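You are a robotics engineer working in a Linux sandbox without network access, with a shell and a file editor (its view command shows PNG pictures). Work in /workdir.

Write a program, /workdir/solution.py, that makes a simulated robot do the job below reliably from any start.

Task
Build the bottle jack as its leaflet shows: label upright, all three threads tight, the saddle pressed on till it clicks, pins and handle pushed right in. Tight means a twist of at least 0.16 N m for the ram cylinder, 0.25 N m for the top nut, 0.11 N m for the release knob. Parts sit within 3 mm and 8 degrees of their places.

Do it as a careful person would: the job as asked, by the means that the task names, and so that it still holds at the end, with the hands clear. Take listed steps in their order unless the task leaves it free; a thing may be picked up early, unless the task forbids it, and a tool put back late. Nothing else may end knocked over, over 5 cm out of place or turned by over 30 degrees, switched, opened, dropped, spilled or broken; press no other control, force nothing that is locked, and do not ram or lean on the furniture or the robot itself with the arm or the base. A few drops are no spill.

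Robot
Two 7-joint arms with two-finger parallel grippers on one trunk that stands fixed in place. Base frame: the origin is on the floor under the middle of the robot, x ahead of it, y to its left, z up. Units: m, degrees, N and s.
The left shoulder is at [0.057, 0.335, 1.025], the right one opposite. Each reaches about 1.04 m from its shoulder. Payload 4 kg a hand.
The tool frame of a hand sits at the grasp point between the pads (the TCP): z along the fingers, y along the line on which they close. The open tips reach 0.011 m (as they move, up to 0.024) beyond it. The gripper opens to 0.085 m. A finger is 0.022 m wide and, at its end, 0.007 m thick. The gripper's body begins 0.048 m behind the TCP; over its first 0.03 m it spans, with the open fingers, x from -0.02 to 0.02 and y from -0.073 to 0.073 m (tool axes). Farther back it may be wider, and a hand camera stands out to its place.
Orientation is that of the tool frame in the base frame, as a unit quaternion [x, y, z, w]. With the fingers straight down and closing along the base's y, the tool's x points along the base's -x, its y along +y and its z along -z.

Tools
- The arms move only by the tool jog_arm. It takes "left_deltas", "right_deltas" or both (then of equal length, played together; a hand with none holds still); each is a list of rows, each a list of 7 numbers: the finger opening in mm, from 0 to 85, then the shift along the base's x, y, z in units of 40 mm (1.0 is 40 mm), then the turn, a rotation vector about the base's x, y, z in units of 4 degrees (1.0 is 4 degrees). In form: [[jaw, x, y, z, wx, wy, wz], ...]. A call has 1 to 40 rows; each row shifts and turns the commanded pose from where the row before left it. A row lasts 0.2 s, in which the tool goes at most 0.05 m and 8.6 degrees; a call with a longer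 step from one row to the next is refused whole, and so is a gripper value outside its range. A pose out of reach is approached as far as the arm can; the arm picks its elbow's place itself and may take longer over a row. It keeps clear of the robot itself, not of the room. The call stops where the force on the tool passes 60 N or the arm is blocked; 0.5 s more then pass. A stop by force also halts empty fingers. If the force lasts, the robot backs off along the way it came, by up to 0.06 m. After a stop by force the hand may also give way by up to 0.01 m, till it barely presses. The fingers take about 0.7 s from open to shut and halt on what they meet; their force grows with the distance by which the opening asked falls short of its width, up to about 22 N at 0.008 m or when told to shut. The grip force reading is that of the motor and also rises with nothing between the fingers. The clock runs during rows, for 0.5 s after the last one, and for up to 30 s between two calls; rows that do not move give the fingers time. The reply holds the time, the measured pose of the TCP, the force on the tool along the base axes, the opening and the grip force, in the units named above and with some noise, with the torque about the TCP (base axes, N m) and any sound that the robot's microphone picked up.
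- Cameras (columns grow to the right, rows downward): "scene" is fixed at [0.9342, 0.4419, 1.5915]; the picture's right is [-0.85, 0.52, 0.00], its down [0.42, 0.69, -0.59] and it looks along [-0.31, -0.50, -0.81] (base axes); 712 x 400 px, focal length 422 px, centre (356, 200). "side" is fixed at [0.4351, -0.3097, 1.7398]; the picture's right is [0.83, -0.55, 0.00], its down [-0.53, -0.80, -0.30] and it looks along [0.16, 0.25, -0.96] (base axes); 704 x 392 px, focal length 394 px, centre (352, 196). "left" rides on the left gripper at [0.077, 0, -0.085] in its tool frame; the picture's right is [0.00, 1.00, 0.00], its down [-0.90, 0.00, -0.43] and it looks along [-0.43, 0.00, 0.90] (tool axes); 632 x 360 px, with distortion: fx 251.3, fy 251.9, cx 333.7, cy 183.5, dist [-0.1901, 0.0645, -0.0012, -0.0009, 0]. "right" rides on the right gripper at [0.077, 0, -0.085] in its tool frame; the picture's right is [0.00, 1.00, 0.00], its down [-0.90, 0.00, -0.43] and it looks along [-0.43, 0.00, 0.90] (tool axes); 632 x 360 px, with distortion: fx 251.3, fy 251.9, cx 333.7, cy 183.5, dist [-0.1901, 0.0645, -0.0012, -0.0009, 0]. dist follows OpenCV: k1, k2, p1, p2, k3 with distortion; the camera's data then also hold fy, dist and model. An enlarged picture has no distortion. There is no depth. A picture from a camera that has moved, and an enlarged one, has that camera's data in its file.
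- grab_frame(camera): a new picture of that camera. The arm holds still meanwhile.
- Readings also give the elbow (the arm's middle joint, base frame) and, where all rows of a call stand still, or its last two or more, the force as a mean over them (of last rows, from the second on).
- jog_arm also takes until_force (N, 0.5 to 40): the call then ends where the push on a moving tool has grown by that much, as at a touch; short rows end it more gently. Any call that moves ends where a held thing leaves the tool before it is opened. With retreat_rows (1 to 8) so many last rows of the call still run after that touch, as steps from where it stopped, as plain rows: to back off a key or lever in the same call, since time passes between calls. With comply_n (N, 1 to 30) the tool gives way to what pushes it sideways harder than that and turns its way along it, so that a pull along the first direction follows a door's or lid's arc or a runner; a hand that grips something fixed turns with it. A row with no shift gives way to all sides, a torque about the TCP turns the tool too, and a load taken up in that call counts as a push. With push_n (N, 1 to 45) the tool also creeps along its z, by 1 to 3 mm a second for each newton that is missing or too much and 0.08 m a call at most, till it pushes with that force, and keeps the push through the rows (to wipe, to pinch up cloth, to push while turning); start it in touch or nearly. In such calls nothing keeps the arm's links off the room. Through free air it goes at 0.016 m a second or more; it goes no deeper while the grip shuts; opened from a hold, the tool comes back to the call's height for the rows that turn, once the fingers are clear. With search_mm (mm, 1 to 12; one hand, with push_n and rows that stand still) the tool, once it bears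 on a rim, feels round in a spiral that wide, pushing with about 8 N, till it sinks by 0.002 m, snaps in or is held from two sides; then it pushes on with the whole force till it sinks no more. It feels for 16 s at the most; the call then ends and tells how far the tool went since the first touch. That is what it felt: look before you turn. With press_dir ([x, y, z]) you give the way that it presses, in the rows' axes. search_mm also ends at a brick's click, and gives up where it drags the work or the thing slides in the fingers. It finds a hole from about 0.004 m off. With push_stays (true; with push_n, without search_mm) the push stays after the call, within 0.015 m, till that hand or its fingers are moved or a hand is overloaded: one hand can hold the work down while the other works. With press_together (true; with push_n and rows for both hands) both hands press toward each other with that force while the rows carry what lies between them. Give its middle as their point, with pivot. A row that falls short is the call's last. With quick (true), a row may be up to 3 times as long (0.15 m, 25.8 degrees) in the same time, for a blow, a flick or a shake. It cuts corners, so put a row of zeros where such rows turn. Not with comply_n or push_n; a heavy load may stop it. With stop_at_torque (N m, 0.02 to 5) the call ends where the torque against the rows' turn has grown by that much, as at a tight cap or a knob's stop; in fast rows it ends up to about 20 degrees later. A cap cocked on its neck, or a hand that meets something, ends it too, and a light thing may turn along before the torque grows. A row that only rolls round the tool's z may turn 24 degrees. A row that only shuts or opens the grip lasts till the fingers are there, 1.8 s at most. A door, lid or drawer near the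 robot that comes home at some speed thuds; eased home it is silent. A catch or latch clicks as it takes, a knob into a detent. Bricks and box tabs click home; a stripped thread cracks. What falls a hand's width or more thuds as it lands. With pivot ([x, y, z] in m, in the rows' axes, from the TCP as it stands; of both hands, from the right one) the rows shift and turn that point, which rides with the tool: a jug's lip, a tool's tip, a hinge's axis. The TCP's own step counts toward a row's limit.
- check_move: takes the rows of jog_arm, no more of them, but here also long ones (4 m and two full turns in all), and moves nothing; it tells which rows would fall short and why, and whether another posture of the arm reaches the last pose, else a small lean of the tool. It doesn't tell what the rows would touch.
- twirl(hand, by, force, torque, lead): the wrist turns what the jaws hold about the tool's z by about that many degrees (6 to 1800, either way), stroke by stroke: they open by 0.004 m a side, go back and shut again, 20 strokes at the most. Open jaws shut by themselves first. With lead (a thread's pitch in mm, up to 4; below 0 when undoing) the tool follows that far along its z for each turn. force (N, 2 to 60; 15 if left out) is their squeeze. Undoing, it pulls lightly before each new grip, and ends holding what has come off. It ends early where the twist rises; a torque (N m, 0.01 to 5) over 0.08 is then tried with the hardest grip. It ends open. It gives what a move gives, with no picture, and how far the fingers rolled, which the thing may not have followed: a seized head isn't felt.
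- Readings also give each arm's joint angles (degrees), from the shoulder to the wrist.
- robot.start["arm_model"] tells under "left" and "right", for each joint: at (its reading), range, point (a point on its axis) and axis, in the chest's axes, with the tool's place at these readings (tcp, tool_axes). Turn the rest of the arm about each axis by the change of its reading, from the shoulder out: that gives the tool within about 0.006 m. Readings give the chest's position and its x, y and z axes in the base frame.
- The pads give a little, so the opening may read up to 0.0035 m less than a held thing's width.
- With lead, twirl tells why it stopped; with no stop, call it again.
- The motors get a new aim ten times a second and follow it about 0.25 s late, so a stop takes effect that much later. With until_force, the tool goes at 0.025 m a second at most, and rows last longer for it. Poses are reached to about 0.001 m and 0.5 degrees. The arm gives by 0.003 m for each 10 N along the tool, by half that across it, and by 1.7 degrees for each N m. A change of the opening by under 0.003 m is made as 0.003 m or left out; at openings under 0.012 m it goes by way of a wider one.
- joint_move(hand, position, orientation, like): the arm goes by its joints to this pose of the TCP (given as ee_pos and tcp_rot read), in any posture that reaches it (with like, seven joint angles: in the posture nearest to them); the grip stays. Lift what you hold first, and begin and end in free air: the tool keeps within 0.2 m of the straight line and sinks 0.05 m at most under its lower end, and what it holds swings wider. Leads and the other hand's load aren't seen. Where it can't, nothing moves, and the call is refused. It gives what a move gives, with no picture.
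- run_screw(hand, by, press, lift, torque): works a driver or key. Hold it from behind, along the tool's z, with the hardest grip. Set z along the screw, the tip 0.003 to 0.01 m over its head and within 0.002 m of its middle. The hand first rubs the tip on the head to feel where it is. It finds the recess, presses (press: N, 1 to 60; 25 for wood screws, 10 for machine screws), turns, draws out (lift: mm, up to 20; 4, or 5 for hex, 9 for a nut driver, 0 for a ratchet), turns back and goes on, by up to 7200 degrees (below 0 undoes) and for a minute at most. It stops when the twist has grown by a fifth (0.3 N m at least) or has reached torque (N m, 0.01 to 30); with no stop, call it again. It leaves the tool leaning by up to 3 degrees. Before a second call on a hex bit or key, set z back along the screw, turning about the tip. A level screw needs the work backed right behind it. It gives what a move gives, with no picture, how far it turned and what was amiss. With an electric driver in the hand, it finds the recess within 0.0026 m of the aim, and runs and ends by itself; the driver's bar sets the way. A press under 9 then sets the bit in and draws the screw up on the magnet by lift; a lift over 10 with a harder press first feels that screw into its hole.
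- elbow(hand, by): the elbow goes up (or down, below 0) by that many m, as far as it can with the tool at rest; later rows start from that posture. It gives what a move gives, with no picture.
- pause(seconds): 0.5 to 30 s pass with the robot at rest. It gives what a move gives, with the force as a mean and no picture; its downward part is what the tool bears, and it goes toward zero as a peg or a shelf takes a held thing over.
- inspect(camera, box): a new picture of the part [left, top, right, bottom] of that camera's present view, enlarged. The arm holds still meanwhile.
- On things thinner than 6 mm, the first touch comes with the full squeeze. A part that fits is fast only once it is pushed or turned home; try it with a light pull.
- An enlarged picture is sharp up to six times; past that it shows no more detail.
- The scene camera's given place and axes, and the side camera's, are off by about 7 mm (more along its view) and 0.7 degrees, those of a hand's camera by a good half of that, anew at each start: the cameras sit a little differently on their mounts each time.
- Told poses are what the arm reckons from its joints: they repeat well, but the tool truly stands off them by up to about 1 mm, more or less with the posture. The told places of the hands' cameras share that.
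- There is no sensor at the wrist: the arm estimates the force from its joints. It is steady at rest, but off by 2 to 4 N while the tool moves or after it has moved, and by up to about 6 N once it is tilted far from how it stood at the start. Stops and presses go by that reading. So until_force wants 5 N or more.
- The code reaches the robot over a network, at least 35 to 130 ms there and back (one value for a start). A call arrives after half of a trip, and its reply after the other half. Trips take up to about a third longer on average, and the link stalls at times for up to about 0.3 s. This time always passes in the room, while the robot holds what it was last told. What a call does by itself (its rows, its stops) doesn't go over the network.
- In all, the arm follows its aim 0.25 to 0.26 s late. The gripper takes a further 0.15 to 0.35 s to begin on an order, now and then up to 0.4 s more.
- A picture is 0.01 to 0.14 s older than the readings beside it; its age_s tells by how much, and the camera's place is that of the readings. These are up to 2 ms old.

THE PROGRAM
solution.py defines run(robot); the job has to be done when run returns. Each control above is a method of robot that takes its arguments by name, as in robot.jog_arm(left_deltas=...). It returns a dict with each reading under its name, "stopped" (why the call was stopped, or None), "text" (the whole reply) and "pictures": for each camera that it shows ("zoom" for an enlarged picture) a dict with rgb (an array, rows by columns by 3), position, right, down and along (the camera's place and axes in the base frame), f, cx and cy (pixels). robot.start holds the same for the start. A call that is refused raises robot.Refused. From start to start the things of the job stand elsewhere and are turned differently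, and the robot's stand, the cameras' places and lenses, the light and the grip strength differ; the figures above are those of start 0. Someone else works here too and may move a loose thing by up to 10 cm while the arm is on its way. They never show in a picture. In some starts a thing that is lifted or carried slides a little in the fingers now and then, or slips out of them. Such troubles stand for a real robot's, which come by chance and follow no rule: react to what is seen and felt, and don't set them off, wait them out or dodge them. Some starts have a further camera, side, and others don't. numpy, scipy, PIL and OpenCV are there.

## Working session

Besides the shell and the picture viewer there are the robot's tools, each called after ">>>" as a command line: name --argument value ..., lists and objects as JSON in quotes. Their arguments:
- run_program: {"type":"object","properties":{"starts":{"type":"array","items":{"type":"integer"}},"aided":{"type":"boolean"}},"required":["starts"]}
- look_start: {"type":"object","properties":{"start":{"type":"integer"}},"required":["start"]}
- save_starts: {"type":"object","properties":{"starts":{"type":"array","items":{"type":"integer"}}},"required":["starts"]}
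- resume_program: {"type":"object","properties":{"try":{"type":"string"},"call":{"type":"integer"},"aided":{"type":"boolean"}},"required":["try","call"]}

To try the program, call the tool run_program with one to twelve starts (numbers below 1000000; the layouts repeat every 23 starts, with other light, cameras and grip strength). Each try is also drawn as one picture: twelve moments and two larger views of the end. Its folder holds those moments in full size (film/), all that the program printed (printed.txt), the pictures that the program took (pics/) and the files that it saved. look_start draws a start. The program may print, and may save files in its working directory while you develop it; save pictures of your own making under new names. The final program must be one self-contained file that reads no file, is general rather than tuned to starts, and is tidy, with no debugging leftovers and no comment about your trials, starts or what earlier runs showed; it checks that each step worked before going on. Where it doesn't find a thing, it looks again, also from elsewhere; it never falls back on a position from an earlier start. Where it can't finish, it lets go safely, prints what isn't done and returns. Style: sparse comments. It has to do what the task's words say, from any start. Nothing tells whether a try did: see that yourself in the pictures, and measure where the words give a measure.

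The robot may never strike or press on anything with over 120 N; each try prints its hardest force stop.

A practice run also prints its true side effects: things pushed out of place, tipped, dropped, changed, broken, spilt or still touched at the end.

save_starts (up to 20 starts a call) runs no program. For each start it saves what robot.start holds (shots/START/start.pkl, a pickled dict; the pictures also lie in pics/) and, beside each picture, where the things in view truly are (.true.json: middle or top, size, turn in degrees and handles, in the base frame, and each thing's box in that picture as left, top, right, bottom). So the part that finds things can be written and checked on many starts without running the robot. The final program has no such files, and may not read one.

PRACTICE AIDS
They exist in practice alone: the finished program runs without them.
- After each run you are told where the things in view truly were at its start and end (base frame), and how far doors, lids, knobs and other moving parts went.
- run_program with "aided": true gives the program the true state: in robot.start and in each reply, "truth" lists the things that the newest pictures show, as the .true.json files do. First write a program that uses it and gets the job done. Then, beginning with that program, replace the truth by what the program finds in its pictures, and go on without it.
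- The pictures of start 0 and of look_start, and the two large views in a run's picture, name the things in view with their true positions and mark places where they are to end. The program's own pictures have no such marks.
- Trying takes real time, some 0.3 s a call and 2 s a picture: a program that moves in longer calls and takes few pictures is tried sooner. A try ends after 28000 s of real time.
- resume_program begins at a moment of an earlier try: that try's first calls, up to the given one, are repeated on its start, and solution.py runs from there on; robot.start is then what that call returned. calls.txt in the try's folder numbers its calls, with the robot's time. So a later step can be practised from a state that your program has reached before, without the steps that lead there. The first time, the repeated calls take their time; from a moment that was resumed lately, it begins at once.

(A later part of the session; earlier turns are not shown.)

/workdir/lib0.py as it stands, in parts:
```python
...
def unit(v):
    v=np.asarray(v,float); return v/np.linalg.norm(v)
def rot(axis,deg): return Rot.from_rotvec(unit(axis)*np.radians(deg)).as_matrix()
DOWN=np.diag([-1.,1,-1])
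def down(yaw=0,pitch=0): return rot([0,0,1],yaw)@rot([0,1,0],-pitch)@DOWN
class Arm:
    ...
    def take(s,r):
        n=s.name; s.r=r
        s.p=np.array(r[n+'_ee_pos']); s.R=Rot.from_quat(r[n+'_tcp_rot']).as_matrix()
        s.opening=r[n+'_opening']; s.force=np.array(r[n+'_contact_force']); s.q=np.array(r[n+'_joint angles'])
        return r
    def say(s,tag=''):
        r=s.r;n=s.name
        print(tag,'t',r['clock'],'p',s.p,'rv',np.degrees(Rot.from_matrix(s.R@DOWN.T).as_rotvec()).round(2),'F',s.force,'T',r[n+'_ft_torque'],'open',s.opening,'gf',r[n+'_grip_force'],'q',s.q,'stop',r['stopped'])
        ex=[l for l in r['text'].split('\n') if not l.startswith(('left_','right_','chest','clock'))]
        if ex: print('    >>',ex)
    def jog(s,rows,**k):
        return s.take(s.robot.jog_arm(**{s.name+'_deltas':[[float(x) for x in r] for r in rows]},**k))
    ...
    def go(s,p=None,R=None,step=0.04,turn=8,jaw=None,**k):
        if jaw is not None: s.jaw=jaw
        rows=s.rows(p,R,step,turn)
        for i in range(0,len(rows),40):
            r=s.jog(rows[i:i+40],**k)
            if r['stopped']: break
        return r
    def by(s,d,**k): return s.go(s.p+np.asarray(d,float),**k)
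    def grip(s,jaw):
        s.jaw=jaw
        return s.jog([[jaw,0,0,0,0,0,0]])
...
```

>>> run_program --starts '[0]'

```text
start 0: the program ran to its end; ended at 28 s after 24 calls; force stops 0; side effects: none; picture: runs/004_start0/film.png
truly, at the start (base frame, m): tank o-ring middle [0.633, 0.124, 0.769], turned -89.0 degrees; oil tank middle [0.703, 0.334, 0.79], turned 72.0 degrees; jack ram middle [0.731, 0.223, 0.82], turned -89.0 degrees; wiper ring middle [0.643, 0.219, 0.769], turned -89.0 degrees; pump plunger middle [0.639, -0.215, 0.786], turned -71.0 degrees; pump lever middle [0.58, -0.02, 0.753], turned 108.0 degrees; clevis pin middle [0.525, -0.258, 0.775], turned -71.0 degrees; clevis pin middle [0.544, -0.313, 0.775], turned -71.0 degrees; jack handle middle [0.645, -0.351, 0.778], turned 19.0 degrees; ram cylinder middle [0.503, 0.049, 0.756], turned -70.0 degrees; top nut middle [0.725, 0.131, 0.771], turned -89.0 degrees; jack saddle middle [0.696, -0.196, 0.758], turned -71.0 degrees; release knob middle [0.859, -0.004, 0.753], turned -24.0 degrees; o-ring carton middle [0.559, 0.426, 0.75], turned -4.0 degrees; jack parts board middle [0.724, 0.171, 0.755], turned -89.0 degrees; paste tin middle [0.659, 0.426, 0.749], turned -90.0 degrees
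truly, at the end (base frame, m): tank o-ring middle [0.633, 0.124, 0.769], turned -89.0 degrees; oil tank middle [0.703, 0.334, 0.79], turned 72.0 degrees; jack ram middle [0.731, 0.223, 0.82], turned -89.0 degrees; wiper ring middle [0.643, 0.219, 0.769], turned -89.0 degrees; pump plunger middle [0.639, -0.215, 0.786], turned -71.0 degrees; pump lever middle [0.58, -0.02, 0.753], turned 108.0 degrees; clevis pin middle [0.525, -0.258, 0.775], turned -71.0 degrees; clevis pin middle [0.544, -0.313, 0.775], turned -71.0 degrees; jack handle middle [0.645, -0.351, 0.778], turned 19.0 degrees; ram cylinder middle [0.503, 0.049, 0.756], turned -70.0 degrees; top nut middle [0.725, 0.131, 0.771], turned -89.0 degrees; jack saddle middle [0.696, -0.196, 0.758], turned -71.0 degrees; release knob middle [0.859, -0.004, 0.753], turned -24.0 degrees; jack parts board middle [0.624, -0.29, 0.759], turned -71.0 degrees; jack base middle [0.689, -0.04, 0.788], turned -90.0 degrees; o-ring carton middle [0.559, 0.426, 0.75], turned -4.0 degrees
34.4  89.2] stop None
    >> ["right joints allow a turn about the tool's z of: [360.0, -90.0]"]
lever t 12.1 p [ 0.6259 -0.0226  0.882 ] rv [-0.11 15.63  0.34] F [-1.3 -1.8  0. ] T [0.12, -0.23, -0.01] open 0.0851 gf 0.0 q [ 25.   77.8 -37.7   1.8  30.1 114.7 152. ] stop None
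    >> ['right hand out of reach, approached as far as the arm can: row 8 (row 8: joint 4 at its end (1 is at the shoulder); short by 0.009 m and 8.0 degrees)', "right joints allow a turn about the tool's z of: [320.0, -20.0]"]
lever t 15.2 p [ 0.5035 -0.0207  0.8641] rv [  0.12 -35.17   0.  ] F [ 4.5 -0.5 -1.1] T [0.1, 0.58, -0.11] open 0.0851 gf 0.1 q [ 51.4  33.1   3.1 112.6  69.1  25.8  69.1] stop None
    >> ["right joints allow a turn about the tool's z of: [360.0, -110.0]"]
cyl t 18.2 p [0.5554 0.0464 0.8742] rv [ 0.12 22.84  0.23] F [-0.8 -0.8  0.9] T [-0.17, -0.18, -0.13] open 0.0851 gf 0.1 q [ 30.   77.6 -30.4   6.3  16.1 115.7 143.1] stop None
    >> ['right hand out of reach, approached as far as the arm can: row 8 (row 8: the arm is stretched; short by 0.004 m and 2.0 degrees)', "right joints allow a turn about the tool's z of: [320.0, -30.0]"]
knob t 20.6 p [ 0.7726 -0.0047  0.8555] rv [  0.23 -39.88  -0.23] F [ 4.  -1.  -1.7] T [0.05, 0.32, -0.04] open 0.0851 gf 0.1 q [ 29.8  55.4  -5.   68.   51.1  30.9 109.5] stop None
    >> ["right joints allow a turn about the tool's z of: [360.0, -70.0]"]
plunger t 23.1 p [ 0.5825 -0.2094  0.894 ] rv [  0.   -35.28   0.12] F [ 1.4 -0.3 -0.7] T [0.01, 0.41, -0.09] open 0.0851 gf 0.1 q [ 30.7  26.   15.3 119.5  68.7   4.4  93.8] stop None
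    >> ["right joints allow a turn about the tool's z of: [360.0, -100.0]"]
pins t 26.2 p [ 0.59   -0.2844  0.8949] rv [ 0.23 25.07  0.12] F [-1.5 -0.1  0.2] T [-0.1, -0.19, 0.22] open 0.0851 gf 0.1 q [ -7.8  62.6 -38.   44.3  25.7 104.6 161.8] stop None
    >> ["right joints allow a turn about the tool's z of: [360.0, -20.0]"]
pins t 28.0 p [ 0.5549 -0.3026  0.8939] rv [ 4.86  5.55 26.25] F [ 0.  -1.3 -1.6] T [0.14, 0.07, 0.01] open 0.0851 gf 0.0 q [-27.8  50.5 -56.6  80.9  36.2  75.2 175.5] stop stopped in row 6 (right hand): the arm was blocked (upper arm on something outside); the commanded pose is now the measured one
    >> ["right joints allow a turn about the tool's z of: [360.0, -20.0]", 'the right upper arm leant on something, up to 41 N', 'stops so far: 1', 'stopped in row 6 (right hand): the arm was blocked (upper arm on something outside); the commanded pose is now the measured one']
```

```bash
cd /workdir; cat > tools/zm.py <<'EOF'
import sys,glob
from PIL import Image, ImageDraw
run=sorted(glob.glob('runs/*_start*'))[-1] if sys.argv[1]=='-' else glob.glob(f'runs/{sys.argv[1]}_*')[0]
fs=[f for f in sorted(glob.glob(run+'/pics/*.png')) if not f.split('/')[-1].startswith('000')]
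if len(sys.argv)>2: fs=eval('fs['+sys.argv[2]+']')
nc=int(sys.argv[3]) if len(sys.argv)>3 else 3
W=Image.new('RGB',(632*nc,360*((len(fs)+nc-1)//nc)))
for j,f in enumerate(fs):
    im=Image.open(f).convert('RGB')
    im=im.rotate(180) if im.size[0]==632 else im.resize((632,360))
    ImageDraw.Draw(im).text((3,3),f.split('/')[-1],fill=(255,255,0))
    W.paste(im,((j%nc)*632,(j//nc)*360))
W.save('/tmp/m.png'); print(run,len(fs))
EOF
python3 tools/zm.py -
```

```text
runs/004_start0 12
```

View /tmp/m.png

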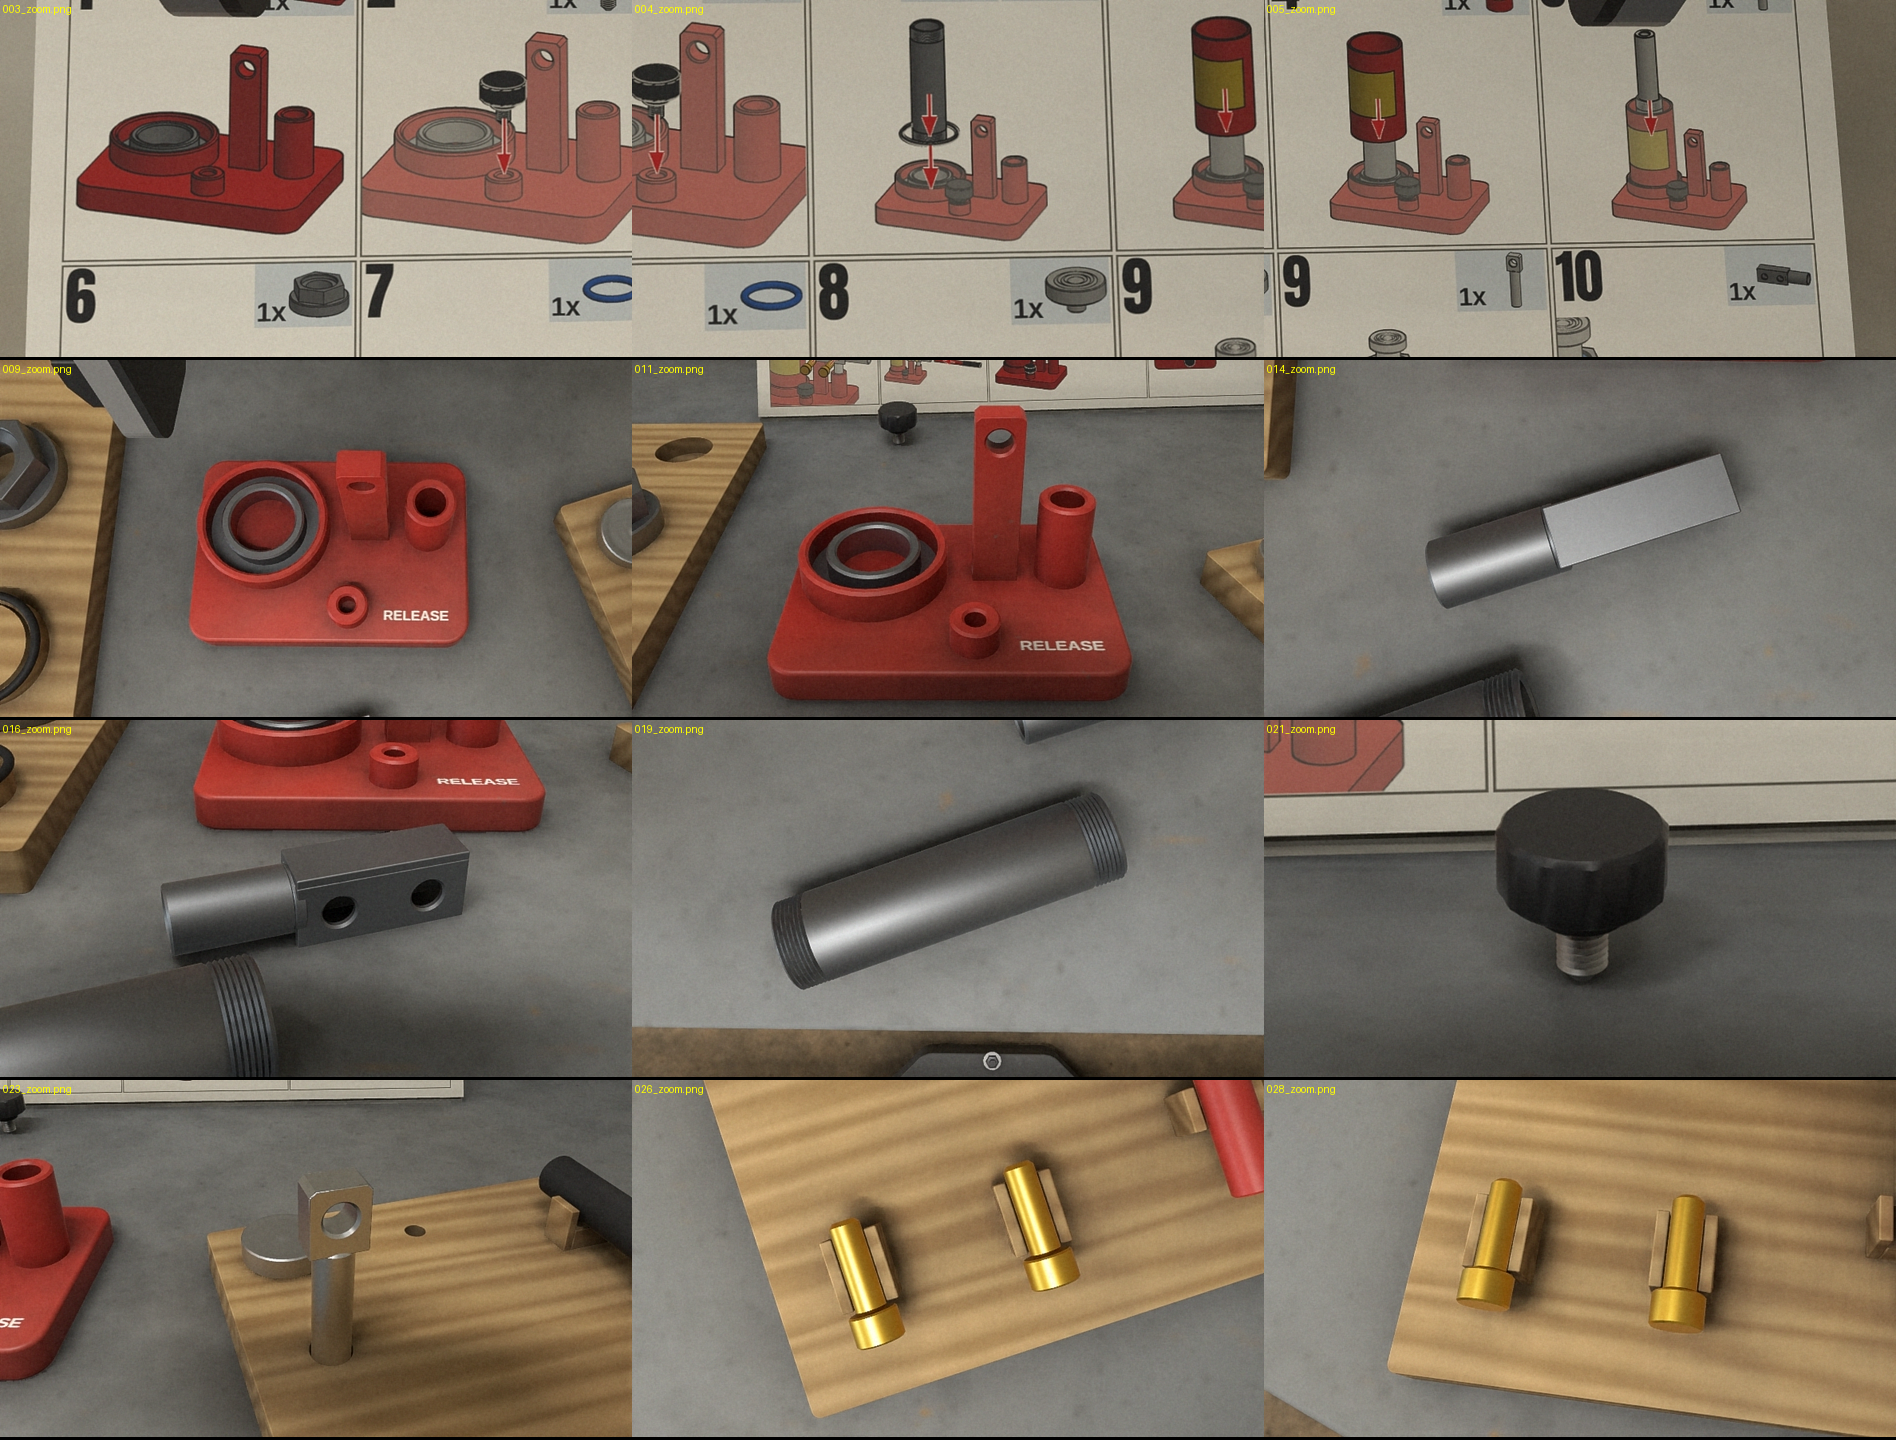

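```bash
cd /workdir; python3 -c "
from PIL import Image
im=Image.open('runs/004_start0/film.png'); print(im.size)"; ls runs/004_start0/film; python3 - <<'EOF'
from PIL import Image
ims=[Image.open(f'/workdir/shots/{i}/pics/000_side.png') for i in range(9)]
W=Image.new('RGB',(704*3,392*3))
for j,im in enumerate(ims): W.paste(im,((j%3)*704,(j//3)*392))
W.resize((1584,882)).save('/tmp/m.png')
EOF
```

```text
(1280, 1000)
00_0s.png
01_0s.png
02_5s.png
03_5s.png
04_12s.png
05_12s.png
06_18s.png
07_18s.png
08_26s.png
09_26s.png
10_28s.png
11_28s.png
```

View /workdir/runs/004_start0/film.png

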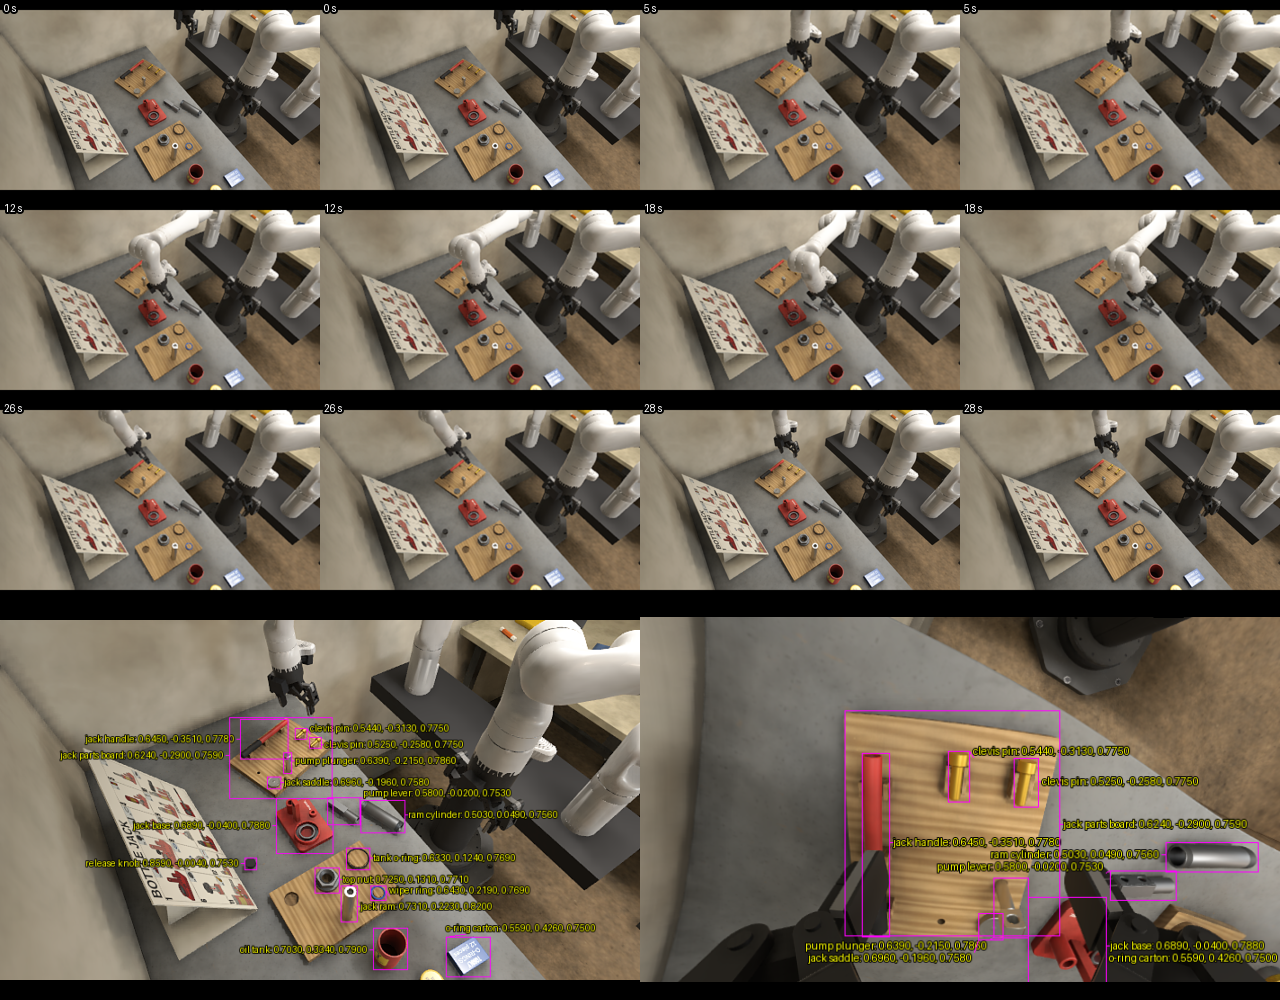

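View /tmp/m.png

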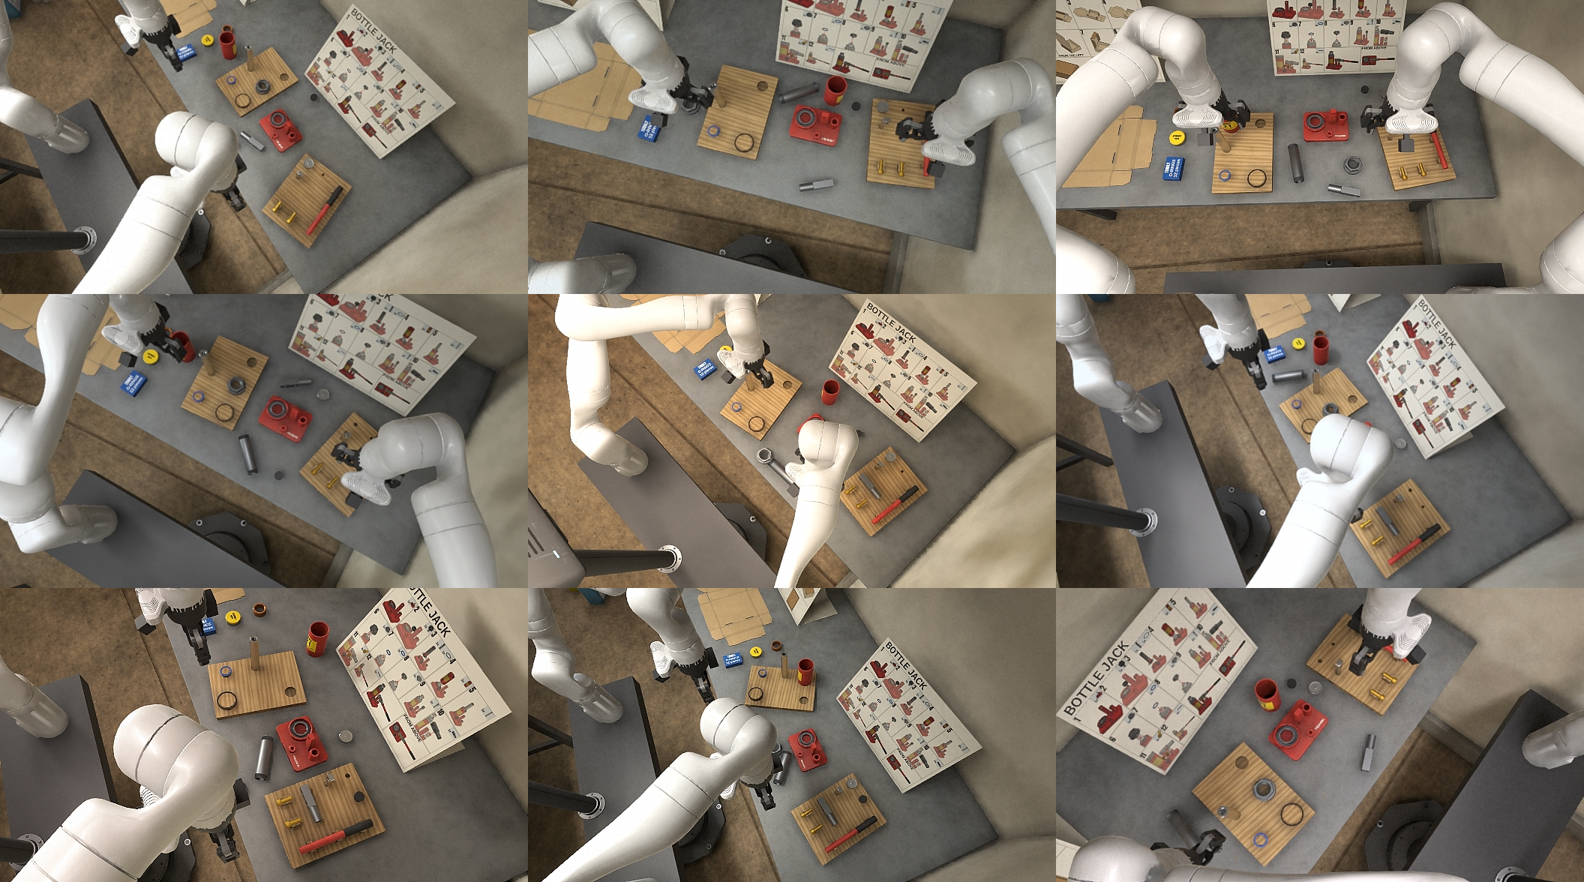

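```bash
cd /workdir; cat > tools/kin0.py <<'EOF'
import pickle, numpy as np, json
from scipy.spatial.transform import Rotation as Rot
np.set_printoptions(precision=4, suppress=True, linewidth=200)
def fk(m,q):
    R=np.eye(3); t=np.zeros(3); pts=[];axs=[]
    for a0,qq,p,ax in zip(m['at'],q,m['point'],m['axis']):
        p=np.array(p); ax=np.array(ax)/np.linalg.norm(ax)
        pts.append(R@p+t); axs.append(R@ax)
        Q=Rot.from_rotvec(ax*np.radians(qq-a0)).as_matrix()
        t=t+R@(p-Q@p); R=R@Q
    return np.array(pts),np.array(axs),R@np.array(m['tcp'])+t,R@np.array(m['tool_axes']).T
if __name__=='__main__':
  for s in (0,1,5):
    d=pickle.load(open(f'shots/{s}/start.pkl','rb'))
    for h in('left','right'):
        P,A,t,R=fk(d['arm_model'][h],np.zeros(7)); print(h); print(np.c_[P,A],t,R.round(3).tolist())
    if s==0:
        P,A,t,R=fk(d['arm_model']['right'],[-27.8,50.5,-56.6,80.9,36.2,75.2,175.5]); print('hit',P+[0,0,1.025],t+[0,0,1.025])
        break
EOF
python3 tools/kin0.py; cat > tools/px.py <<'EOF'
import json,numpy as np
np.set_printoptions(precision=4, suppress=True, linewidth=200)
def ray(f,u,v,rot180=True):
    c=json.load(open(f))
    if rot180: u,v=631-u,359-v
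    d=np.array(c['along'])+np.array(c['right'])*(u-c['cx'])/c['f']+np.array(c['down'])*(v-c['cy'])/c.get('fy',c['f'])
    return np.array(c['position']),d/np.linalg.norm(d)
def onz(f,u,v,z,rot180=True):
    o,d=ray(f,u,v,rot180); return o+d*(z-o[2])/d[2]
def tri(*rs):
    A=np.zeros((3,3));b=np.zeros(3)
    for o,d in rs: M=np.eye(3)-np.outer(d,d); A+=M; b+=M@o
    return np.linalg.solve(A,b)
EOF
python3 - <<'EOF'
import sys; sys.path.insert(0,'tools')
from px import *
a='runs/004_start0/pics/009_zoom.json'; b='runs/004_start0/pics/011_zoom.json'
print(open(a).read())
for n,p,q in [('knobboss',(347,604-360),(975-632,619-360)),('pump',(430,502-360),(1067-632,499-360)),('cyl',(264,517-360),(873-632,548-360)),('posttop',(362,465-360),(1000-632,410-360))]:
    print(n,tri(ray(a,*p),ray(b,*q)))
for s in (0,):
    import pickle
    print(onz('shots/0/pics/000_side.json',630,243,0.74,False),onz('shots/0/pics/000_side.json',402,391,0.74,False),onz('shots/0/pics/000_scene.json',325,81,0.74,False),onz('shots/0/pics/000_scene.json',150,140,0.74,False),onz('shots/0/pics/000_side.json',410,100,0.74,False),onz('shots/0/pics/000_side.json',500,212,0.74,False))
EOF
```

```text
left
[[ 0.06    0.33   -0.1284  0.      0.     -1.    ]
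 [ 0.06    0.3354  0.     -0.0001  1.      0.    ]
 [ 0.06    0.3418  0.2104  0.      0.      1.    ]
 [ 0.06    0.3354  0.4207 -0.0001  1.      0.    ]
 [ 0.0599  0.329   0.6292 -0.0001 -0.0001  1.    ]
 [ 0.0599  0.3288  0.7351 -0.0001  1.      0.0001]
 [ 0.0599  0.3286  0.9026 -0.0001 -0.0001  1.    ]] [0.0599 0.3286 1.0446] [[-1.0, 0.0, -0.0], [-0.0, -1.0, -0.0], [-0.0, -0.0, 1.0]]
right
[[ 0.06   -0.33   -0.1284  0.      0.      1.    ]
 [ 0.06   -0.3354  0.     -0.0001  1.      0.    ]
 [ 0.06   -0.3417  0.2104  0.0001 -0.     -1.    ]
 [ 0.0599 -0.3354  0.4208 -0.0001  1.     -0.    ]
 [ 0.06   -0.329   0.6292 -0.     -0.     -1.    ]
 [ 0.06   -0.3288  0.7351 -0.      1.     -0.    ]
 [ 0.0599 -0.3286  0.9025  0.     -0.0001 -1.    ]] [ 0.0599 -0.3285  1.0446] [[-1.0, 0.0, -0.0], [-0.0, -1.0, 0.0], [-0.0, 0.0, 1.0]]
hit [[ 0.06   -0.33    0.8966]
 [ 0.0575 -0.3348  1.025 ]
 [ 0.1982 -0.4161  1.1589]
 [ 0.3404 -0.4872  1.2968]
 [ 0.5053 -0.3759  1.2344]
 [ 0.5898 -0.3216  1.2007]
 [ 0.5706 -0.3115  1.0347]] [ 0.5545 -0.3031  0.8937]
{"position": [0.59, -0.0772, 1.0705], "right": [0.0014, 1.0, -0.0048], "down": [0.9579, 0.0001, 0.2872], "along": [0.2872, -0.005, -0.9579], "f": 622.7, "cx": 225.7, "cy": 156.1, "age_s": 0.052}
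knobboss [ 0.6599 -0.0495  0.7658]
pump [ 0.7026 -0.0906  0.7955]
cyl [ 0.7058 -0.0047  0.7674]
posttop [ 0.7014 -0.0605  0.8384]
[ 1.1307 -0.5491  0.74  ] [ 0.4426 -0.5075  0.74  ] [ 0.4516 -0.5299  0.74  ] [ 0.9912 -0.5615  0.74  ] [0.9036 0.0977 0.74  ] [ 0.9054 -0.3021  0.74  ]
```

```bash
cd /workdir; cat >> lib0.py <<'EOF'
def truth(robot,*names,cam='side'):
    r=robot.grab_frame(camera=cam)
    t=r.get('truth')
    t=t['things'] if isinstance(t,dict) else t
    out={}
    for x in t:
        if x['name'] in names:
            print('   truth',{k:v for k,v in x.items() if k not in('box','size')}); out[x['name']]=x
    return out
EOF
cat > /tmp/e.py <<'EOF'
def run(robot):
    L=Arm(robot,'left'); A=Arm(robot,'right')
    print(str(robot.start['truth'])[:600])
    r=A.go([0.68,-0.058,0.92],down(0,15),jaw=45); A.say('a')
    print(str(r.get('truth'))[:300])
    r=robot.grab_frame(camera='right'); print([x['name'] for x in r['truth']] if isinstance(r['truth'],list) else r['truth'].keys())
    A.go([0.703,-0.058,0.825],step=0.02); A.say('b')
    A.grip(0); A.say('grip')
    A.by([0,0,0.002],until_force=15); A.say('up')
    A.by([0,0,0.01],until_force=25); A.say('up')
    robot.pause(seconds=1); 
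    A.take(robot.pause(seconds=1)); A.say('pause')
    truth(robot,'jack base',cam='right')
    A.by([-0.02,0,0.0],until_force=20); A.say('side')
    truth(robot,'jack base',cam='right')
    A.by([0,0,-0.015],until_force=15); A.say('dn')
    A.grip(45)
    A.by([0,0,0.08])
    truth(robot,'jack base',cam='right')
EOF
cat lib0.py /tmp/e.py > solution.py
```

```text
(no output)
```

>>> run_program --starts '[0]' --aided true

```text
start 0: the program ran to its end; ended at 18 s after 15 calls; force stops 0; side effects: none; picture: runs/005_start0/film.png
truly, at the start (base frame, m): tank o-ring middle [0.633, 0.124, 0.769], turned -89.0 degrees; oil tank middle [0.703, 0.334, 0.79], turned 72.0 degrees; jack ram middle [0.731, 0.223, 0.82], turned -89.0 degrees; wiper ring middle [0.643, 0.219, 0.769], turned -89.0 degrees; pump plunger middle [0.639, -0.215, 0.786], turned -71.0 degrees; pump lever middle [0.58, -0.02, 0.753], turned 108.0 degrees; clevis pin middle [0.525, -0.258, 0.775], turned -71.0 degrees; clevis pin middle [0.544, -0.313, 0.775], turned -71.0 degrees; jack handle middle [0.645, -0.351, 0.778], turned 19.0 degrees; ram cylinder middle [0.503, 0.049, 0.756], turned -70.0 degrees; top nut middle [0.725, 0.131, 0.771], turned -89.0 degrees; jack saddle middle [0.696, -0.196, 0.758], turned -71.0 degrees; release knob middle [0.859, -0.004, 0.753], turned -24.0 degrees; o-ring carton middle [0.559, 0.426, 0.75], turned -4.0 degrees; jack parts board middle [0.724, 0.171, 0.755], turned -89.0 degrees; paste tin middle [0.659, 0.426, 0.749], turned -90.0 degrees
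truly, at the end (base frame, m): tank o-ring middle [0.633, 0.124, 0.769], turned -89.0 degrees; oil tank middle [0.703, 0.334, 0.79], turned 72.0 degrees; jack ram middle [0.731, 0.223, 0.82], turned -89.0 degrees; wiper ring middle [0.643, 0.219, 0.769], turned -89.0 degrees; pump plunger middle [0.639, -0.215, 0.786], turned -71.0 degrees; pump lever middle [0.58, -0.02, 0.753], turned 108.0 degrees; clevis pin middle [0.525, -0.258, 0.775], turned -71.0 degrees; clevis pin middle [0.544, -0.313, 0.775], turned -71.0 degrees; jack handle middle [0.645, -0.351, 0.778], turned 19.0 degrees; ram cylinder middle [0.503, 0.049, 0.756], turned -70.0 degrees; top nut middle [0.725, 0.131, 0.771], turned -89.0 degrees; jack saddle middle [0.696, -0.196, 0.758], turned -71.0 degrees; release knob middle [0.859, -0.004, 0.753], turned -24.0 degrees; jack base middle [0.676, -0.038, 0.788], turned -91.0 degrees; jack parts board middle [0.724, 0.171, 0.755], turned -89.0 degrees; jack parts board middle [0.624, -0.29, 0.759], turned -71.0 degrees
oot_top_z': [0.766, 0.772]}, {'name': 'oil tank', 'centre': [0.703, 0.334, 0.79], 'size': [0.056, 0.056, 0.1], 'yaw': 72.0, 'tilt': 0, 'foot_top_z': [0.74, 0.84]}, {'name': 'jack ram',
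['tank o-ring', 'oil tank', 'jack ram', 'wiper ring', 'pump plunger', 'pump lever', 'clevis pin', 'clevis pin', 'jack handle', 'ram cylinder', 'top nut', 'jack saddle', 'release knob', 'jack base', 'jack parts board', 'jack parts board']
b t 4.6 p [ 0.7033 -0.0573  0.8246] rv [  0.11 -14.95   0.  ] F [-0.1 -1.6 -1.4] T [0.08, 0.07, 0.1] open 0.0452 gf 0.1 q [ 13.3  58.7 -29.7  61.   39.4  55.7 132.7] stop None
    >> ["right joints allow a turn about the tool's z of: [360.0, -50.0]"]
grip t 6.2 p [ 0.7032 -0.0595  0.8247] rv [ -0.11 -14.95  -0.11] F [-1.1 -4.1 -1. ] T [0.02, 0.04, 0.1] open 0.0199 gf 21.3 q [ 13.2  58.7 -29.6  61.1  39.4  55.8 132.7] stop None
    >> ["right joints allow a turn about the tool's z of: [360.0, -50.0]"]
up t 7.0 p [ 0.7032 -0.0595  0.8247] rv [ -0.11 -14.95  -0.11] F [-0.6 -4.1 -4. ] T [0.08, -0.04, 0.13] open 0.0199 gf 22.1 q [ 13.2  58.7 -29.6  61.   39.4  55.9 132.8] stop None
    >> ["right joints allow a turn about the tool's z of: [360.0, -50.0]"]
up t 8.0 p [ 0.7024 -0.0591  0.8299] rv [ -0.23 -14.7    0.11] F [  0.8  -2.7 -13.3] T [-0.14, 0.21, 0.01] open 0.0199 gf 21.7 q [ 13.1  58.4 -29.9  60.6  39.1  56.7 133.3] stop None
    >> ["right joints allow a turn about the tool's z of: [360.0, -50.0]"]
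pause t 11.2 p [ 0.7025 -0.0592  0.8304] rv [ -0.23 -14.82   0.11] F [ -0.1  -2.9 -13.5] T [-0.16, 0.14, -0.03] open 0.0199 gf 21.6 q [ 13.2  58.3 -29.9  60.6  39.1  56.8 133.2] stop None
   truth {'name': 'jack base', 'centre': [0.689, -0.04, 0.788], 'yaw': -90.0, 'tilt': 0, 'foot_top_z': [0.74, 0.836]}
side t 12.6 p [ 0.6856 -0.0582  0.8354] rv [  0.11 -15.4   -0.34] F [ 7.  -1.7 -8.9] T [0.34, 0.38, -0.18] open 0.0199 gf 22.0 q [ 13.1  55.6 -29.5  66.   39.5  54.  130.2] stop None
    >> ["right joints allow a turn about the tool's z of: [360.0, -50.0]"]
   truth {'name': 'jack base', 'centre': [0.676, -0.038, 0.788], 'yaw': -91.0, 'tilt': 0, 'foot_top_z': [0.74, 0.836]}
dn t 13.9 p [ 0.6862 -0.0581  0.8338] rv [  0.12 -15.87  -0.23] F [-0.9 -5.   9.4] T [0.12, 0.45, -0.16] open 0.0199 gf 21.9 q [ 13.2  55.7 -29.3  66.2  39.8  53.5 129.8] stop None
    >> ["right joints allow a turn about the tool's z of: [360.0, -50.0]"]
   truth {'name': 'jack base', 'centre': [0.676, -0.038, 0.788], 'yaw': -91.0, 'tilt': 0, 'foot_top_z': [0.74, 0.836]}
```

```bash
cd /workdir; cat $(ls -d runs/* | tail -1)/printed.txt | cut -c1-700 | grep -v "joints allow a turn about the tool's z of: [^,]*,[^,]*$"
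```

```text
[{'name': 'tank o-ring', 'centre': [0.633, 0.124, 0.769], 'size': [0.058, 0.058, 0.006], 'yaw': -89.0, 'tilt': 0, 'foot_top_z': [0.766, 0.772]}, {'name': 'oil tank', 'centre': [0.703, 0.334, 0.79], 'size': [0.056, 0.056, 0.1], 'yaw': 72.0, 'tilt': 0, 'foot_top_z': [0.74, 0.84]}, {'name': 'jack ram', 'centre': [0.731, 0.223, 0.82], 'size': [0.024, 0.024, 0.149], 'yaw': -89.0, 'tilt': 0, 'foot_top_z': [0.746, 0.895]}, {'name': 'wiper ring', 'centre': [0.643, 0.219, 0.769], 'size': [0.035, 0.035, 0.006], 'yaw': -89.0, 'tilt': 0, 'foot_top_z': [0.766, 0.772]}, {'name': 'pump plunger', 'centre': [0
a t 2.9 p [ 0.6806 -0.059   0.9209] rv [  0.11 -15.06   0.  ] F [ 0.1 -1.3 -0.9] T [0.15, 0.05, -0.01] open 0.0452 gf 0.0 q [ 12.6  50.4 -32.6  60.5  36.4  64.5 134.6] stop None
[{'name': 'tank o-ring', 'centre': [0.633, 0.124, 0.769], 'size': [0.058, 0.058, 0.006], 'yaw': -89.0, 'tilt': 0, 'foot_top_z': [0.766, 0.772]}, {'name': 'oil tank', 'centre': [0.703, 0.334, 0.79], 'size': [0.056, 0.056, 0.1], 'yaw': 72.0, 'tilt': 0, 'foot_top_z': [0.74, 0.84]}, {'name': 'jack ram',
['tank o-ring', 'oil tank', 'jack ram', 'wiper ring', 'pump plunger', 'pump lever', 'clevis pin', 'clevis pin', 'jack handle', 'ram cylinder', 'top nut', 'jack saddle', 'release knob', 'jack base', 'jack parts board', 'jack parts board']
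b t 4.6 p [ 0.7033 -0.0573  0.8246] rv [  0.11 -14.95   0.  ] F [-0.1 -1.6 -1.4] T [0.08, 0.07, 0.1] open 0.0452 gf 0.1 q [ 13.3  58.7 -29.7  61.   39.4  55.7 132.7] stop None
grip t 6.2 p [ 0.7032 -0.0595  0.8247] rv [ -0.11 -14.95  -0.11] F [-1.1 -4.1 -1. ] T [0.02, 0.04, 0.1] open 0.0199 gf 21.3 q [ 13.2  58.7 -29.6  61.1  39.4  55.8 132.7] stop None
up t 7.0 p [ 0.7032 -0.0595  0.8247] rv [ -0.11 -14.95  -0.11] F [-0.6 -4.1 -4. ] T [0.08, -0.04, 0.13] open 0.0199 gf 22.1 q [ 13.2  58.7 -29.6  61.   39.4  55.9 132.8] stop None
up t 8.0 p [ 0.7024 -0.0591  0.8299] rv [ -0.23 -14.7    0.11] F [  0.8  -2.7 -13.3] T [-0.14, 0.21, 0.01] open 0.0199 gf 21.7 q [ 13.1  58.4 -29.9  60.6  39.1  56.7 133.3] stop None
pause t 11.2 p [ 0.7025 -0.0592  0.8304] rv [ -0.23 -14.82   0.11] F [ -0.1  -2.9 -13.5] T [-0.16, 0.14, -0.03] open 0.0199 gf 21.6 q [ 13.2  58.3 -29.9  60.6  39.1  56.8 133.2] stop None
   truth {'name': 'jack base', 'centre': [0.689, -0.04, 0.788], 'yaw': -90.0, 'tilt': 0, 'foot_top_z': [0.74, 0.836]}
side t 12.6 p [ 0.6856 -0.0582  0.8354] rv [  0.11 -15.4   -0.34] F [ 7.  -1.7 -8.9] T [0.34, 0.38, -0.18] open 0.0199 gf 22.0 q [ 13.1  55.6 -29.5  66.   39.5  54.  130.2] stop None
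   truth {'name': 'jack base', 'centre': [0.676, -0.038, 0.788], 'yaw': -91.0, 'tilt': 0, 'foot_top_z': [0.74, 0.836]}
dn t 13.9 p [ 0.6862 -0.0581  0.8338] rv [  0.12 -15.87  -0.23] F [-0.9 -5.   9.4] T [0.12, 0.45, -0.16] open 0.0199 gf 21.9 q [ 13.2  55.7 -29.3  66.2  39.8  53.5 129.8] stop None
   truth {'name': 'jack base', 'centre': [0.676, -0.038, 0.788], 'yaw': -91.0, 'tilt': 0, 'foot_top_z': [0.74, 0.836]}
```

```bash
cd /workdir; cat >> lib0.py <<'EOF'
def fk(m,q):
    R=np.eye(3); t=np.zeros(3); pts=[];axs=[]
    for a0,qq,p,ax in zip(m['at'],q,m['point'],m['axis']):
        p=np.array(p); ax=unit(ax)
        pts.append(R@p+t); axs.append(R@ax)
        Q=rot(ax,qq-a0)
        t=t+R@(p-Q@p); R=R@Q
    o=np.array([0,0,1.0248])
    return np.array(pts)+o,np.array(axs),R@np.array(m['tcp'])+t+o,R@np.array(m['tool_axes']).T
def jm(a,p,R,like=None):
    k={} if like is None else dict(like=[float(x) for x in like])
    try: a.take(a.robot.joint_move(hand=a.name,position=[float(x) for x in p],orientation=Rot.from_matrix(R).as_quat().tolist(),**k))
    except a.robot.Refused as e: print('refused',e)
def brief(a,tag=''):
    r=a.r; ex=[l for l in r['text'].split('\n') if not l.startswith(('left_','right_','chest','clock')) and 'joints allow' not in l]
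    print(tag,'t',r['clock'],a.p,np.degrees(Rot.from_matrix(a.R@DOWN.T).as_rotvec()).round(1),'F',a.force,'T',r[a.name+'_ft_torque'],'o',a.opening,'q',a.q,'el',r[a.name+'_elbow'],ex or '')
Arm.say=brief
EOF
cat > /tmp/e.py <<'EOF'
def run(robot):
    L=Arm(robot,'left'); A=Arm(robot,'right')
    m=robot.start['arm_model']['right']
    A.say('start')
    for i in range(3): A.jog([[85,0,0,0,0,0,0]]*2); A.say('zero')
    A.jog([[85,0,0,0.0125,0,0,0]]); A.say('half mm')
    A.jog([[85,0,0,0.0125,0,0,0]]); A.say('half mm')
    A.jog([[85,0,0,0.0125,0,0,0]]); A.say('half mm')
    A.jog([[85,0,0,0.0125,0,0,0]]); A.say('half mm')
    A.take(robot.elbow(hand='right',by=0.2)); A.say('elbow up')
    log=[]
    for k in range(2):
      for p,R in [([0.55,-0.3,0.95],down(0)),([0.45,-0.3,0.95],down(-30)),([0.6,-0.1,0.95],down(-90,0)),([0.6,-0.1,0.95],down(0,45)),([0.4289,-0.1654,1.09],down(0))]:
        q0=A.q; A.go(p,R); A.say('jog')
    for q in ([30,40,20,90,-20,60,0],[30,40,20,90,-20,60,-150],[20,45,0,100,0,-50,100],[10,30,0,80,0,70,100]):
        _,_,p,R=fk(m,q); print(q,p); jm(A,p,R,q); A.say('jm')
    print(robot.check_move(right_deltas=[[85,10,0,0,0,0,0]])['text'])
    for j in (85,60,40,20,0):
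        A.grip(j); A.say('grip'); robot.inspect(camera='right',box=[168,171,500,360])
EOF
cat lib0.py /tmp/e.py > solution.py; cat > tools/pr.sh <<'EOF'
cat $(ls -d /workdir/runs/* | tail -1)/printed.txt | cut -c1-${1:-400}
EOF
chmod +x tools/pr.sh
```

```text
(no output)
```

>>> run_program --starts '[15]'

```text
start 15: the program ran to its end; ended at 77 s after 33 calls; force stops 0; side effects: none; picture: runs/006_start15/film.png
truly, at the start (base frame, m): tank o-ring middle [0.433, 0.105, 0.769], turned -110.0 degrees; oil tank middle [0.632, 0.126, 0.808], turned -110.0 degrees; jack ram middle [0.56, 0.162, 0.82], turned -110.0 degrees; wiper ring middle [0.476, 0.19, 0.769], turned -110.0 degrees; pump plunger middle [0.568, -0.295, 0.786], turned -84.0 degrees; pump lever middle [0.413, -0.138, 0.753], turned -103.0 degrees; clevis pin middle [0.448, -0.311, 0.775], turned -84.0 degrees; clevis pin middle [0.453, -0.369, 0.775], turned -84.0 degrees; jack handle middle [0.543, -0.429, 0.778], turned 6.0 degrees; ram cylinder middle [0.477, -0.17, 0.756], turned -79.0 degrees; top nut middle [0.725, -0.148, 0.753], turned -79.0 degrees; jack saddle middle [0.628, -0.289, 0.758], turned -84.0 degrees; release knob middle [0.719, -0.255, 0.753], turned 142.0 degrees; jack parts board middle [0.534, 0.116, 0.755], turned -110.0 degrees; jack parts board middle [0.537, -0.365, 0.759], turned -84.0 degrees; jack base middle [0.589, -0.14, 0.788], turned -90.0 degrees
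truly, at the end (base frame, m): tank o-ring middle [0.433, 0.105, 0.769], turned -110.0 degrees; oil tank middle [0.632, 0.126, 0.808], turned -110.0 degrees; jack ram middle [0.56, 0.162, 0.82], turned -110.0 degrees; wiper ring middle [0.476, 0.19, 0.769], turned -110.0 degrees; pump plunger middle [0.568, -0.295, 0.786], turned -84.0 degrees; pump lever middle [0.413, -0.138, 0.753], turned -103.0 degrees; clevis pin middle [0.448, -0.311, 0.775], turned -84.0 degrees; clevis pin middle [0.453, -0.369, 0.775], turned -84.0 degrees; jack handle middle [0.543, -0.429, 0.778], turned 6.0 degrees; ram cylinder middle [0.477, -0.17, 0.756], turned -79.0 degrees; top nut middle [0.752, -0.212, 0.753], turned -74.0 degrees; jack saddle middle [0.628, -0.289, 0.758], turned -84.0 degrees; release knob middle [0.719, -0.255, 0.753], turned 142.0 degrees; jack base middle [0.62, -0.144, 0.788], turned -73.0 degrees; jack parts board middle [0.537, -0.365, 0.759], turned -84.0 degrees; jack parts board middle [0.534, 0.116, 0.755], turned -110.0 degrees
002 -0.0999  0.9502] [ -0.   -0.  -90.3] F [ 0.2 -1.8  0. ] T [0.13, 0.1, -0.03] o 0.0853 q [ 17.8  42.9 -11.1  61.6   7.8  76.2  61.9] el [0.3331, -0.2479, 1.3341] 
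jog t 31.0 [ 0.6003 -0.0997  0.9508] [  0.2 -44.9   0.1] F [2.5 0.3 0.1] T [0.0, 0.48, -0.04] o 0.0853 q [ 40.5  25.9   7.1 112.1  81.2  20.9  71.8] el [0.2041, -0.214, 1.4031] 
jog t 33.6 [ 0.4287 -0.1647  1.09  ] [ 0.  -0.3  0.3] F [-0.1 -0.1 -0.1] T [-0.01, -0.03, 0.1] o 0.0853 q [ -7.5  16.9 -43.3  83.2  11.7  84.2 144.7] el [0.1761, -0.3532, 1.4289] 
[30, 40, 20, 90, -20, 60, 0] [ 0.5071 -0.157   0.8479]
jm t 41.6 [ 0.5072 -0.1564  0.8475] [ -11.2    5.  -176.9] F [-0.2 -0.5  0. ] T [-0.07, 0.07, 0.05] o 0.0853 q [ 29.3  39.9  19.   90.1 -19.5  59.7  -0.1] el [0.2991, -0.2021, 1.3461] 
[30, 40, 20, 90, -20, 60, -150] [ 0.5071 -0.1571  0.8479]
jm t 49.9 [ 0.5073 -0.1564  0.8476] [ 4.9  6.2 32.4] F [-0.1 -0.9 -1.6] T [0.11, 0.1, -0.04] o 0.0853 q [  30.7   40.1   21.1   90.1  -20.8   60.  -149.3] el [0.2971, -0.1958, 1.3451] 
[20, 45, 0, 100, 0, -50, 100] [ 0.7982 -0.0599  1.0377]
jm t 63.1 [ 0.7979 -0.0595  1.0373] [ 67.7 -56.9 -48.4] F [ 3.6 -0.1 -0.1] T [-0.03, 0.48, 0.2] o 0.0853 q [ 21.4  45.1   1.9 100.1  -0.2 -50.2  98.7] el [0.3389, -0.2259, 1.3219] 
[10, 30, 0, 80, 0, 70, 100] [ 0.5577 -0.2409  0.9722]
jm t 69.9 [ 0.5577 -0.241   0.9722] [  0.   -0.2 -69.8] F [1.5 0.7 0.1] T [-0.12, 0.19, -0.01] o 0.0853 q [ 9.7 29.9 -0.6 80.2  0.5 69.8 99.8] el [0.2681, -0.3001, 1.3901] 
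right hand would fall short: row 1 (row 1: joint 4 at its end (1 is at the shoulder); short by 0.214 m and 0.0 degrees; no clear posture reaches the last pose from here)
grip t 70.8 [ 0.5577 -0.2409  0.9721] [ -0.1  -0.1 -69.8] F [1.6 0.7 0.1] T [-0.12, 0.2, -0.02] o 0.0853 q [ 9.7 30.  -0.6 80.1  0.5 69.9 99.8] el [0.268, -0.3002, 1.3891] 
grip t 72.1 [ 0.5577 -0.2409  0.972 ] [ -0.1  -0.1 -69.8] F [1.6 0.7 0.1] T [-0.14, 0.2, -0.01] o 0.0601 q [ 9.7 30.  -0.6 80.1  0.5 69.9 99.8] el [0.268, -0.3002, 1.3891] 
grip t 73.4 [ 0.5577 -0.2409  0.972 ] [ -0.1  -0.1 -69.8] F [1.6 0.7 0.1] T [-0.14, 0.21, -0.01] o 0.04 q [ 9.7 30.  -0.6 80.1  0.5 69.9 99.8] el [0.268, -0.3002, 1.3891] 
grip t 74.9 [ 0.5577 -0.2409  0.972 ] [ -0.1  -0.1 -69.8] F [1.6 0.7 0.1] T [-0.13, 0.21, -0.01] o 0.02 q [ 9.7 30.  -0.6 80.1  0.5 69.9 99.8] el [0.268, -0.3002, 1.3891] 
grip t 76.5 [ 0.5577 -0.2409  0.972 ] [ -0.1  -0.1 -69.8] F [1.6 0.7 0. ] T [-0.13, 0.22, 0.0] o 0.0 q [ 9.7 30.  -0.6 80.1  0.5 69.9 99.8] el [0.268, -0.3002, 1.3891]
```

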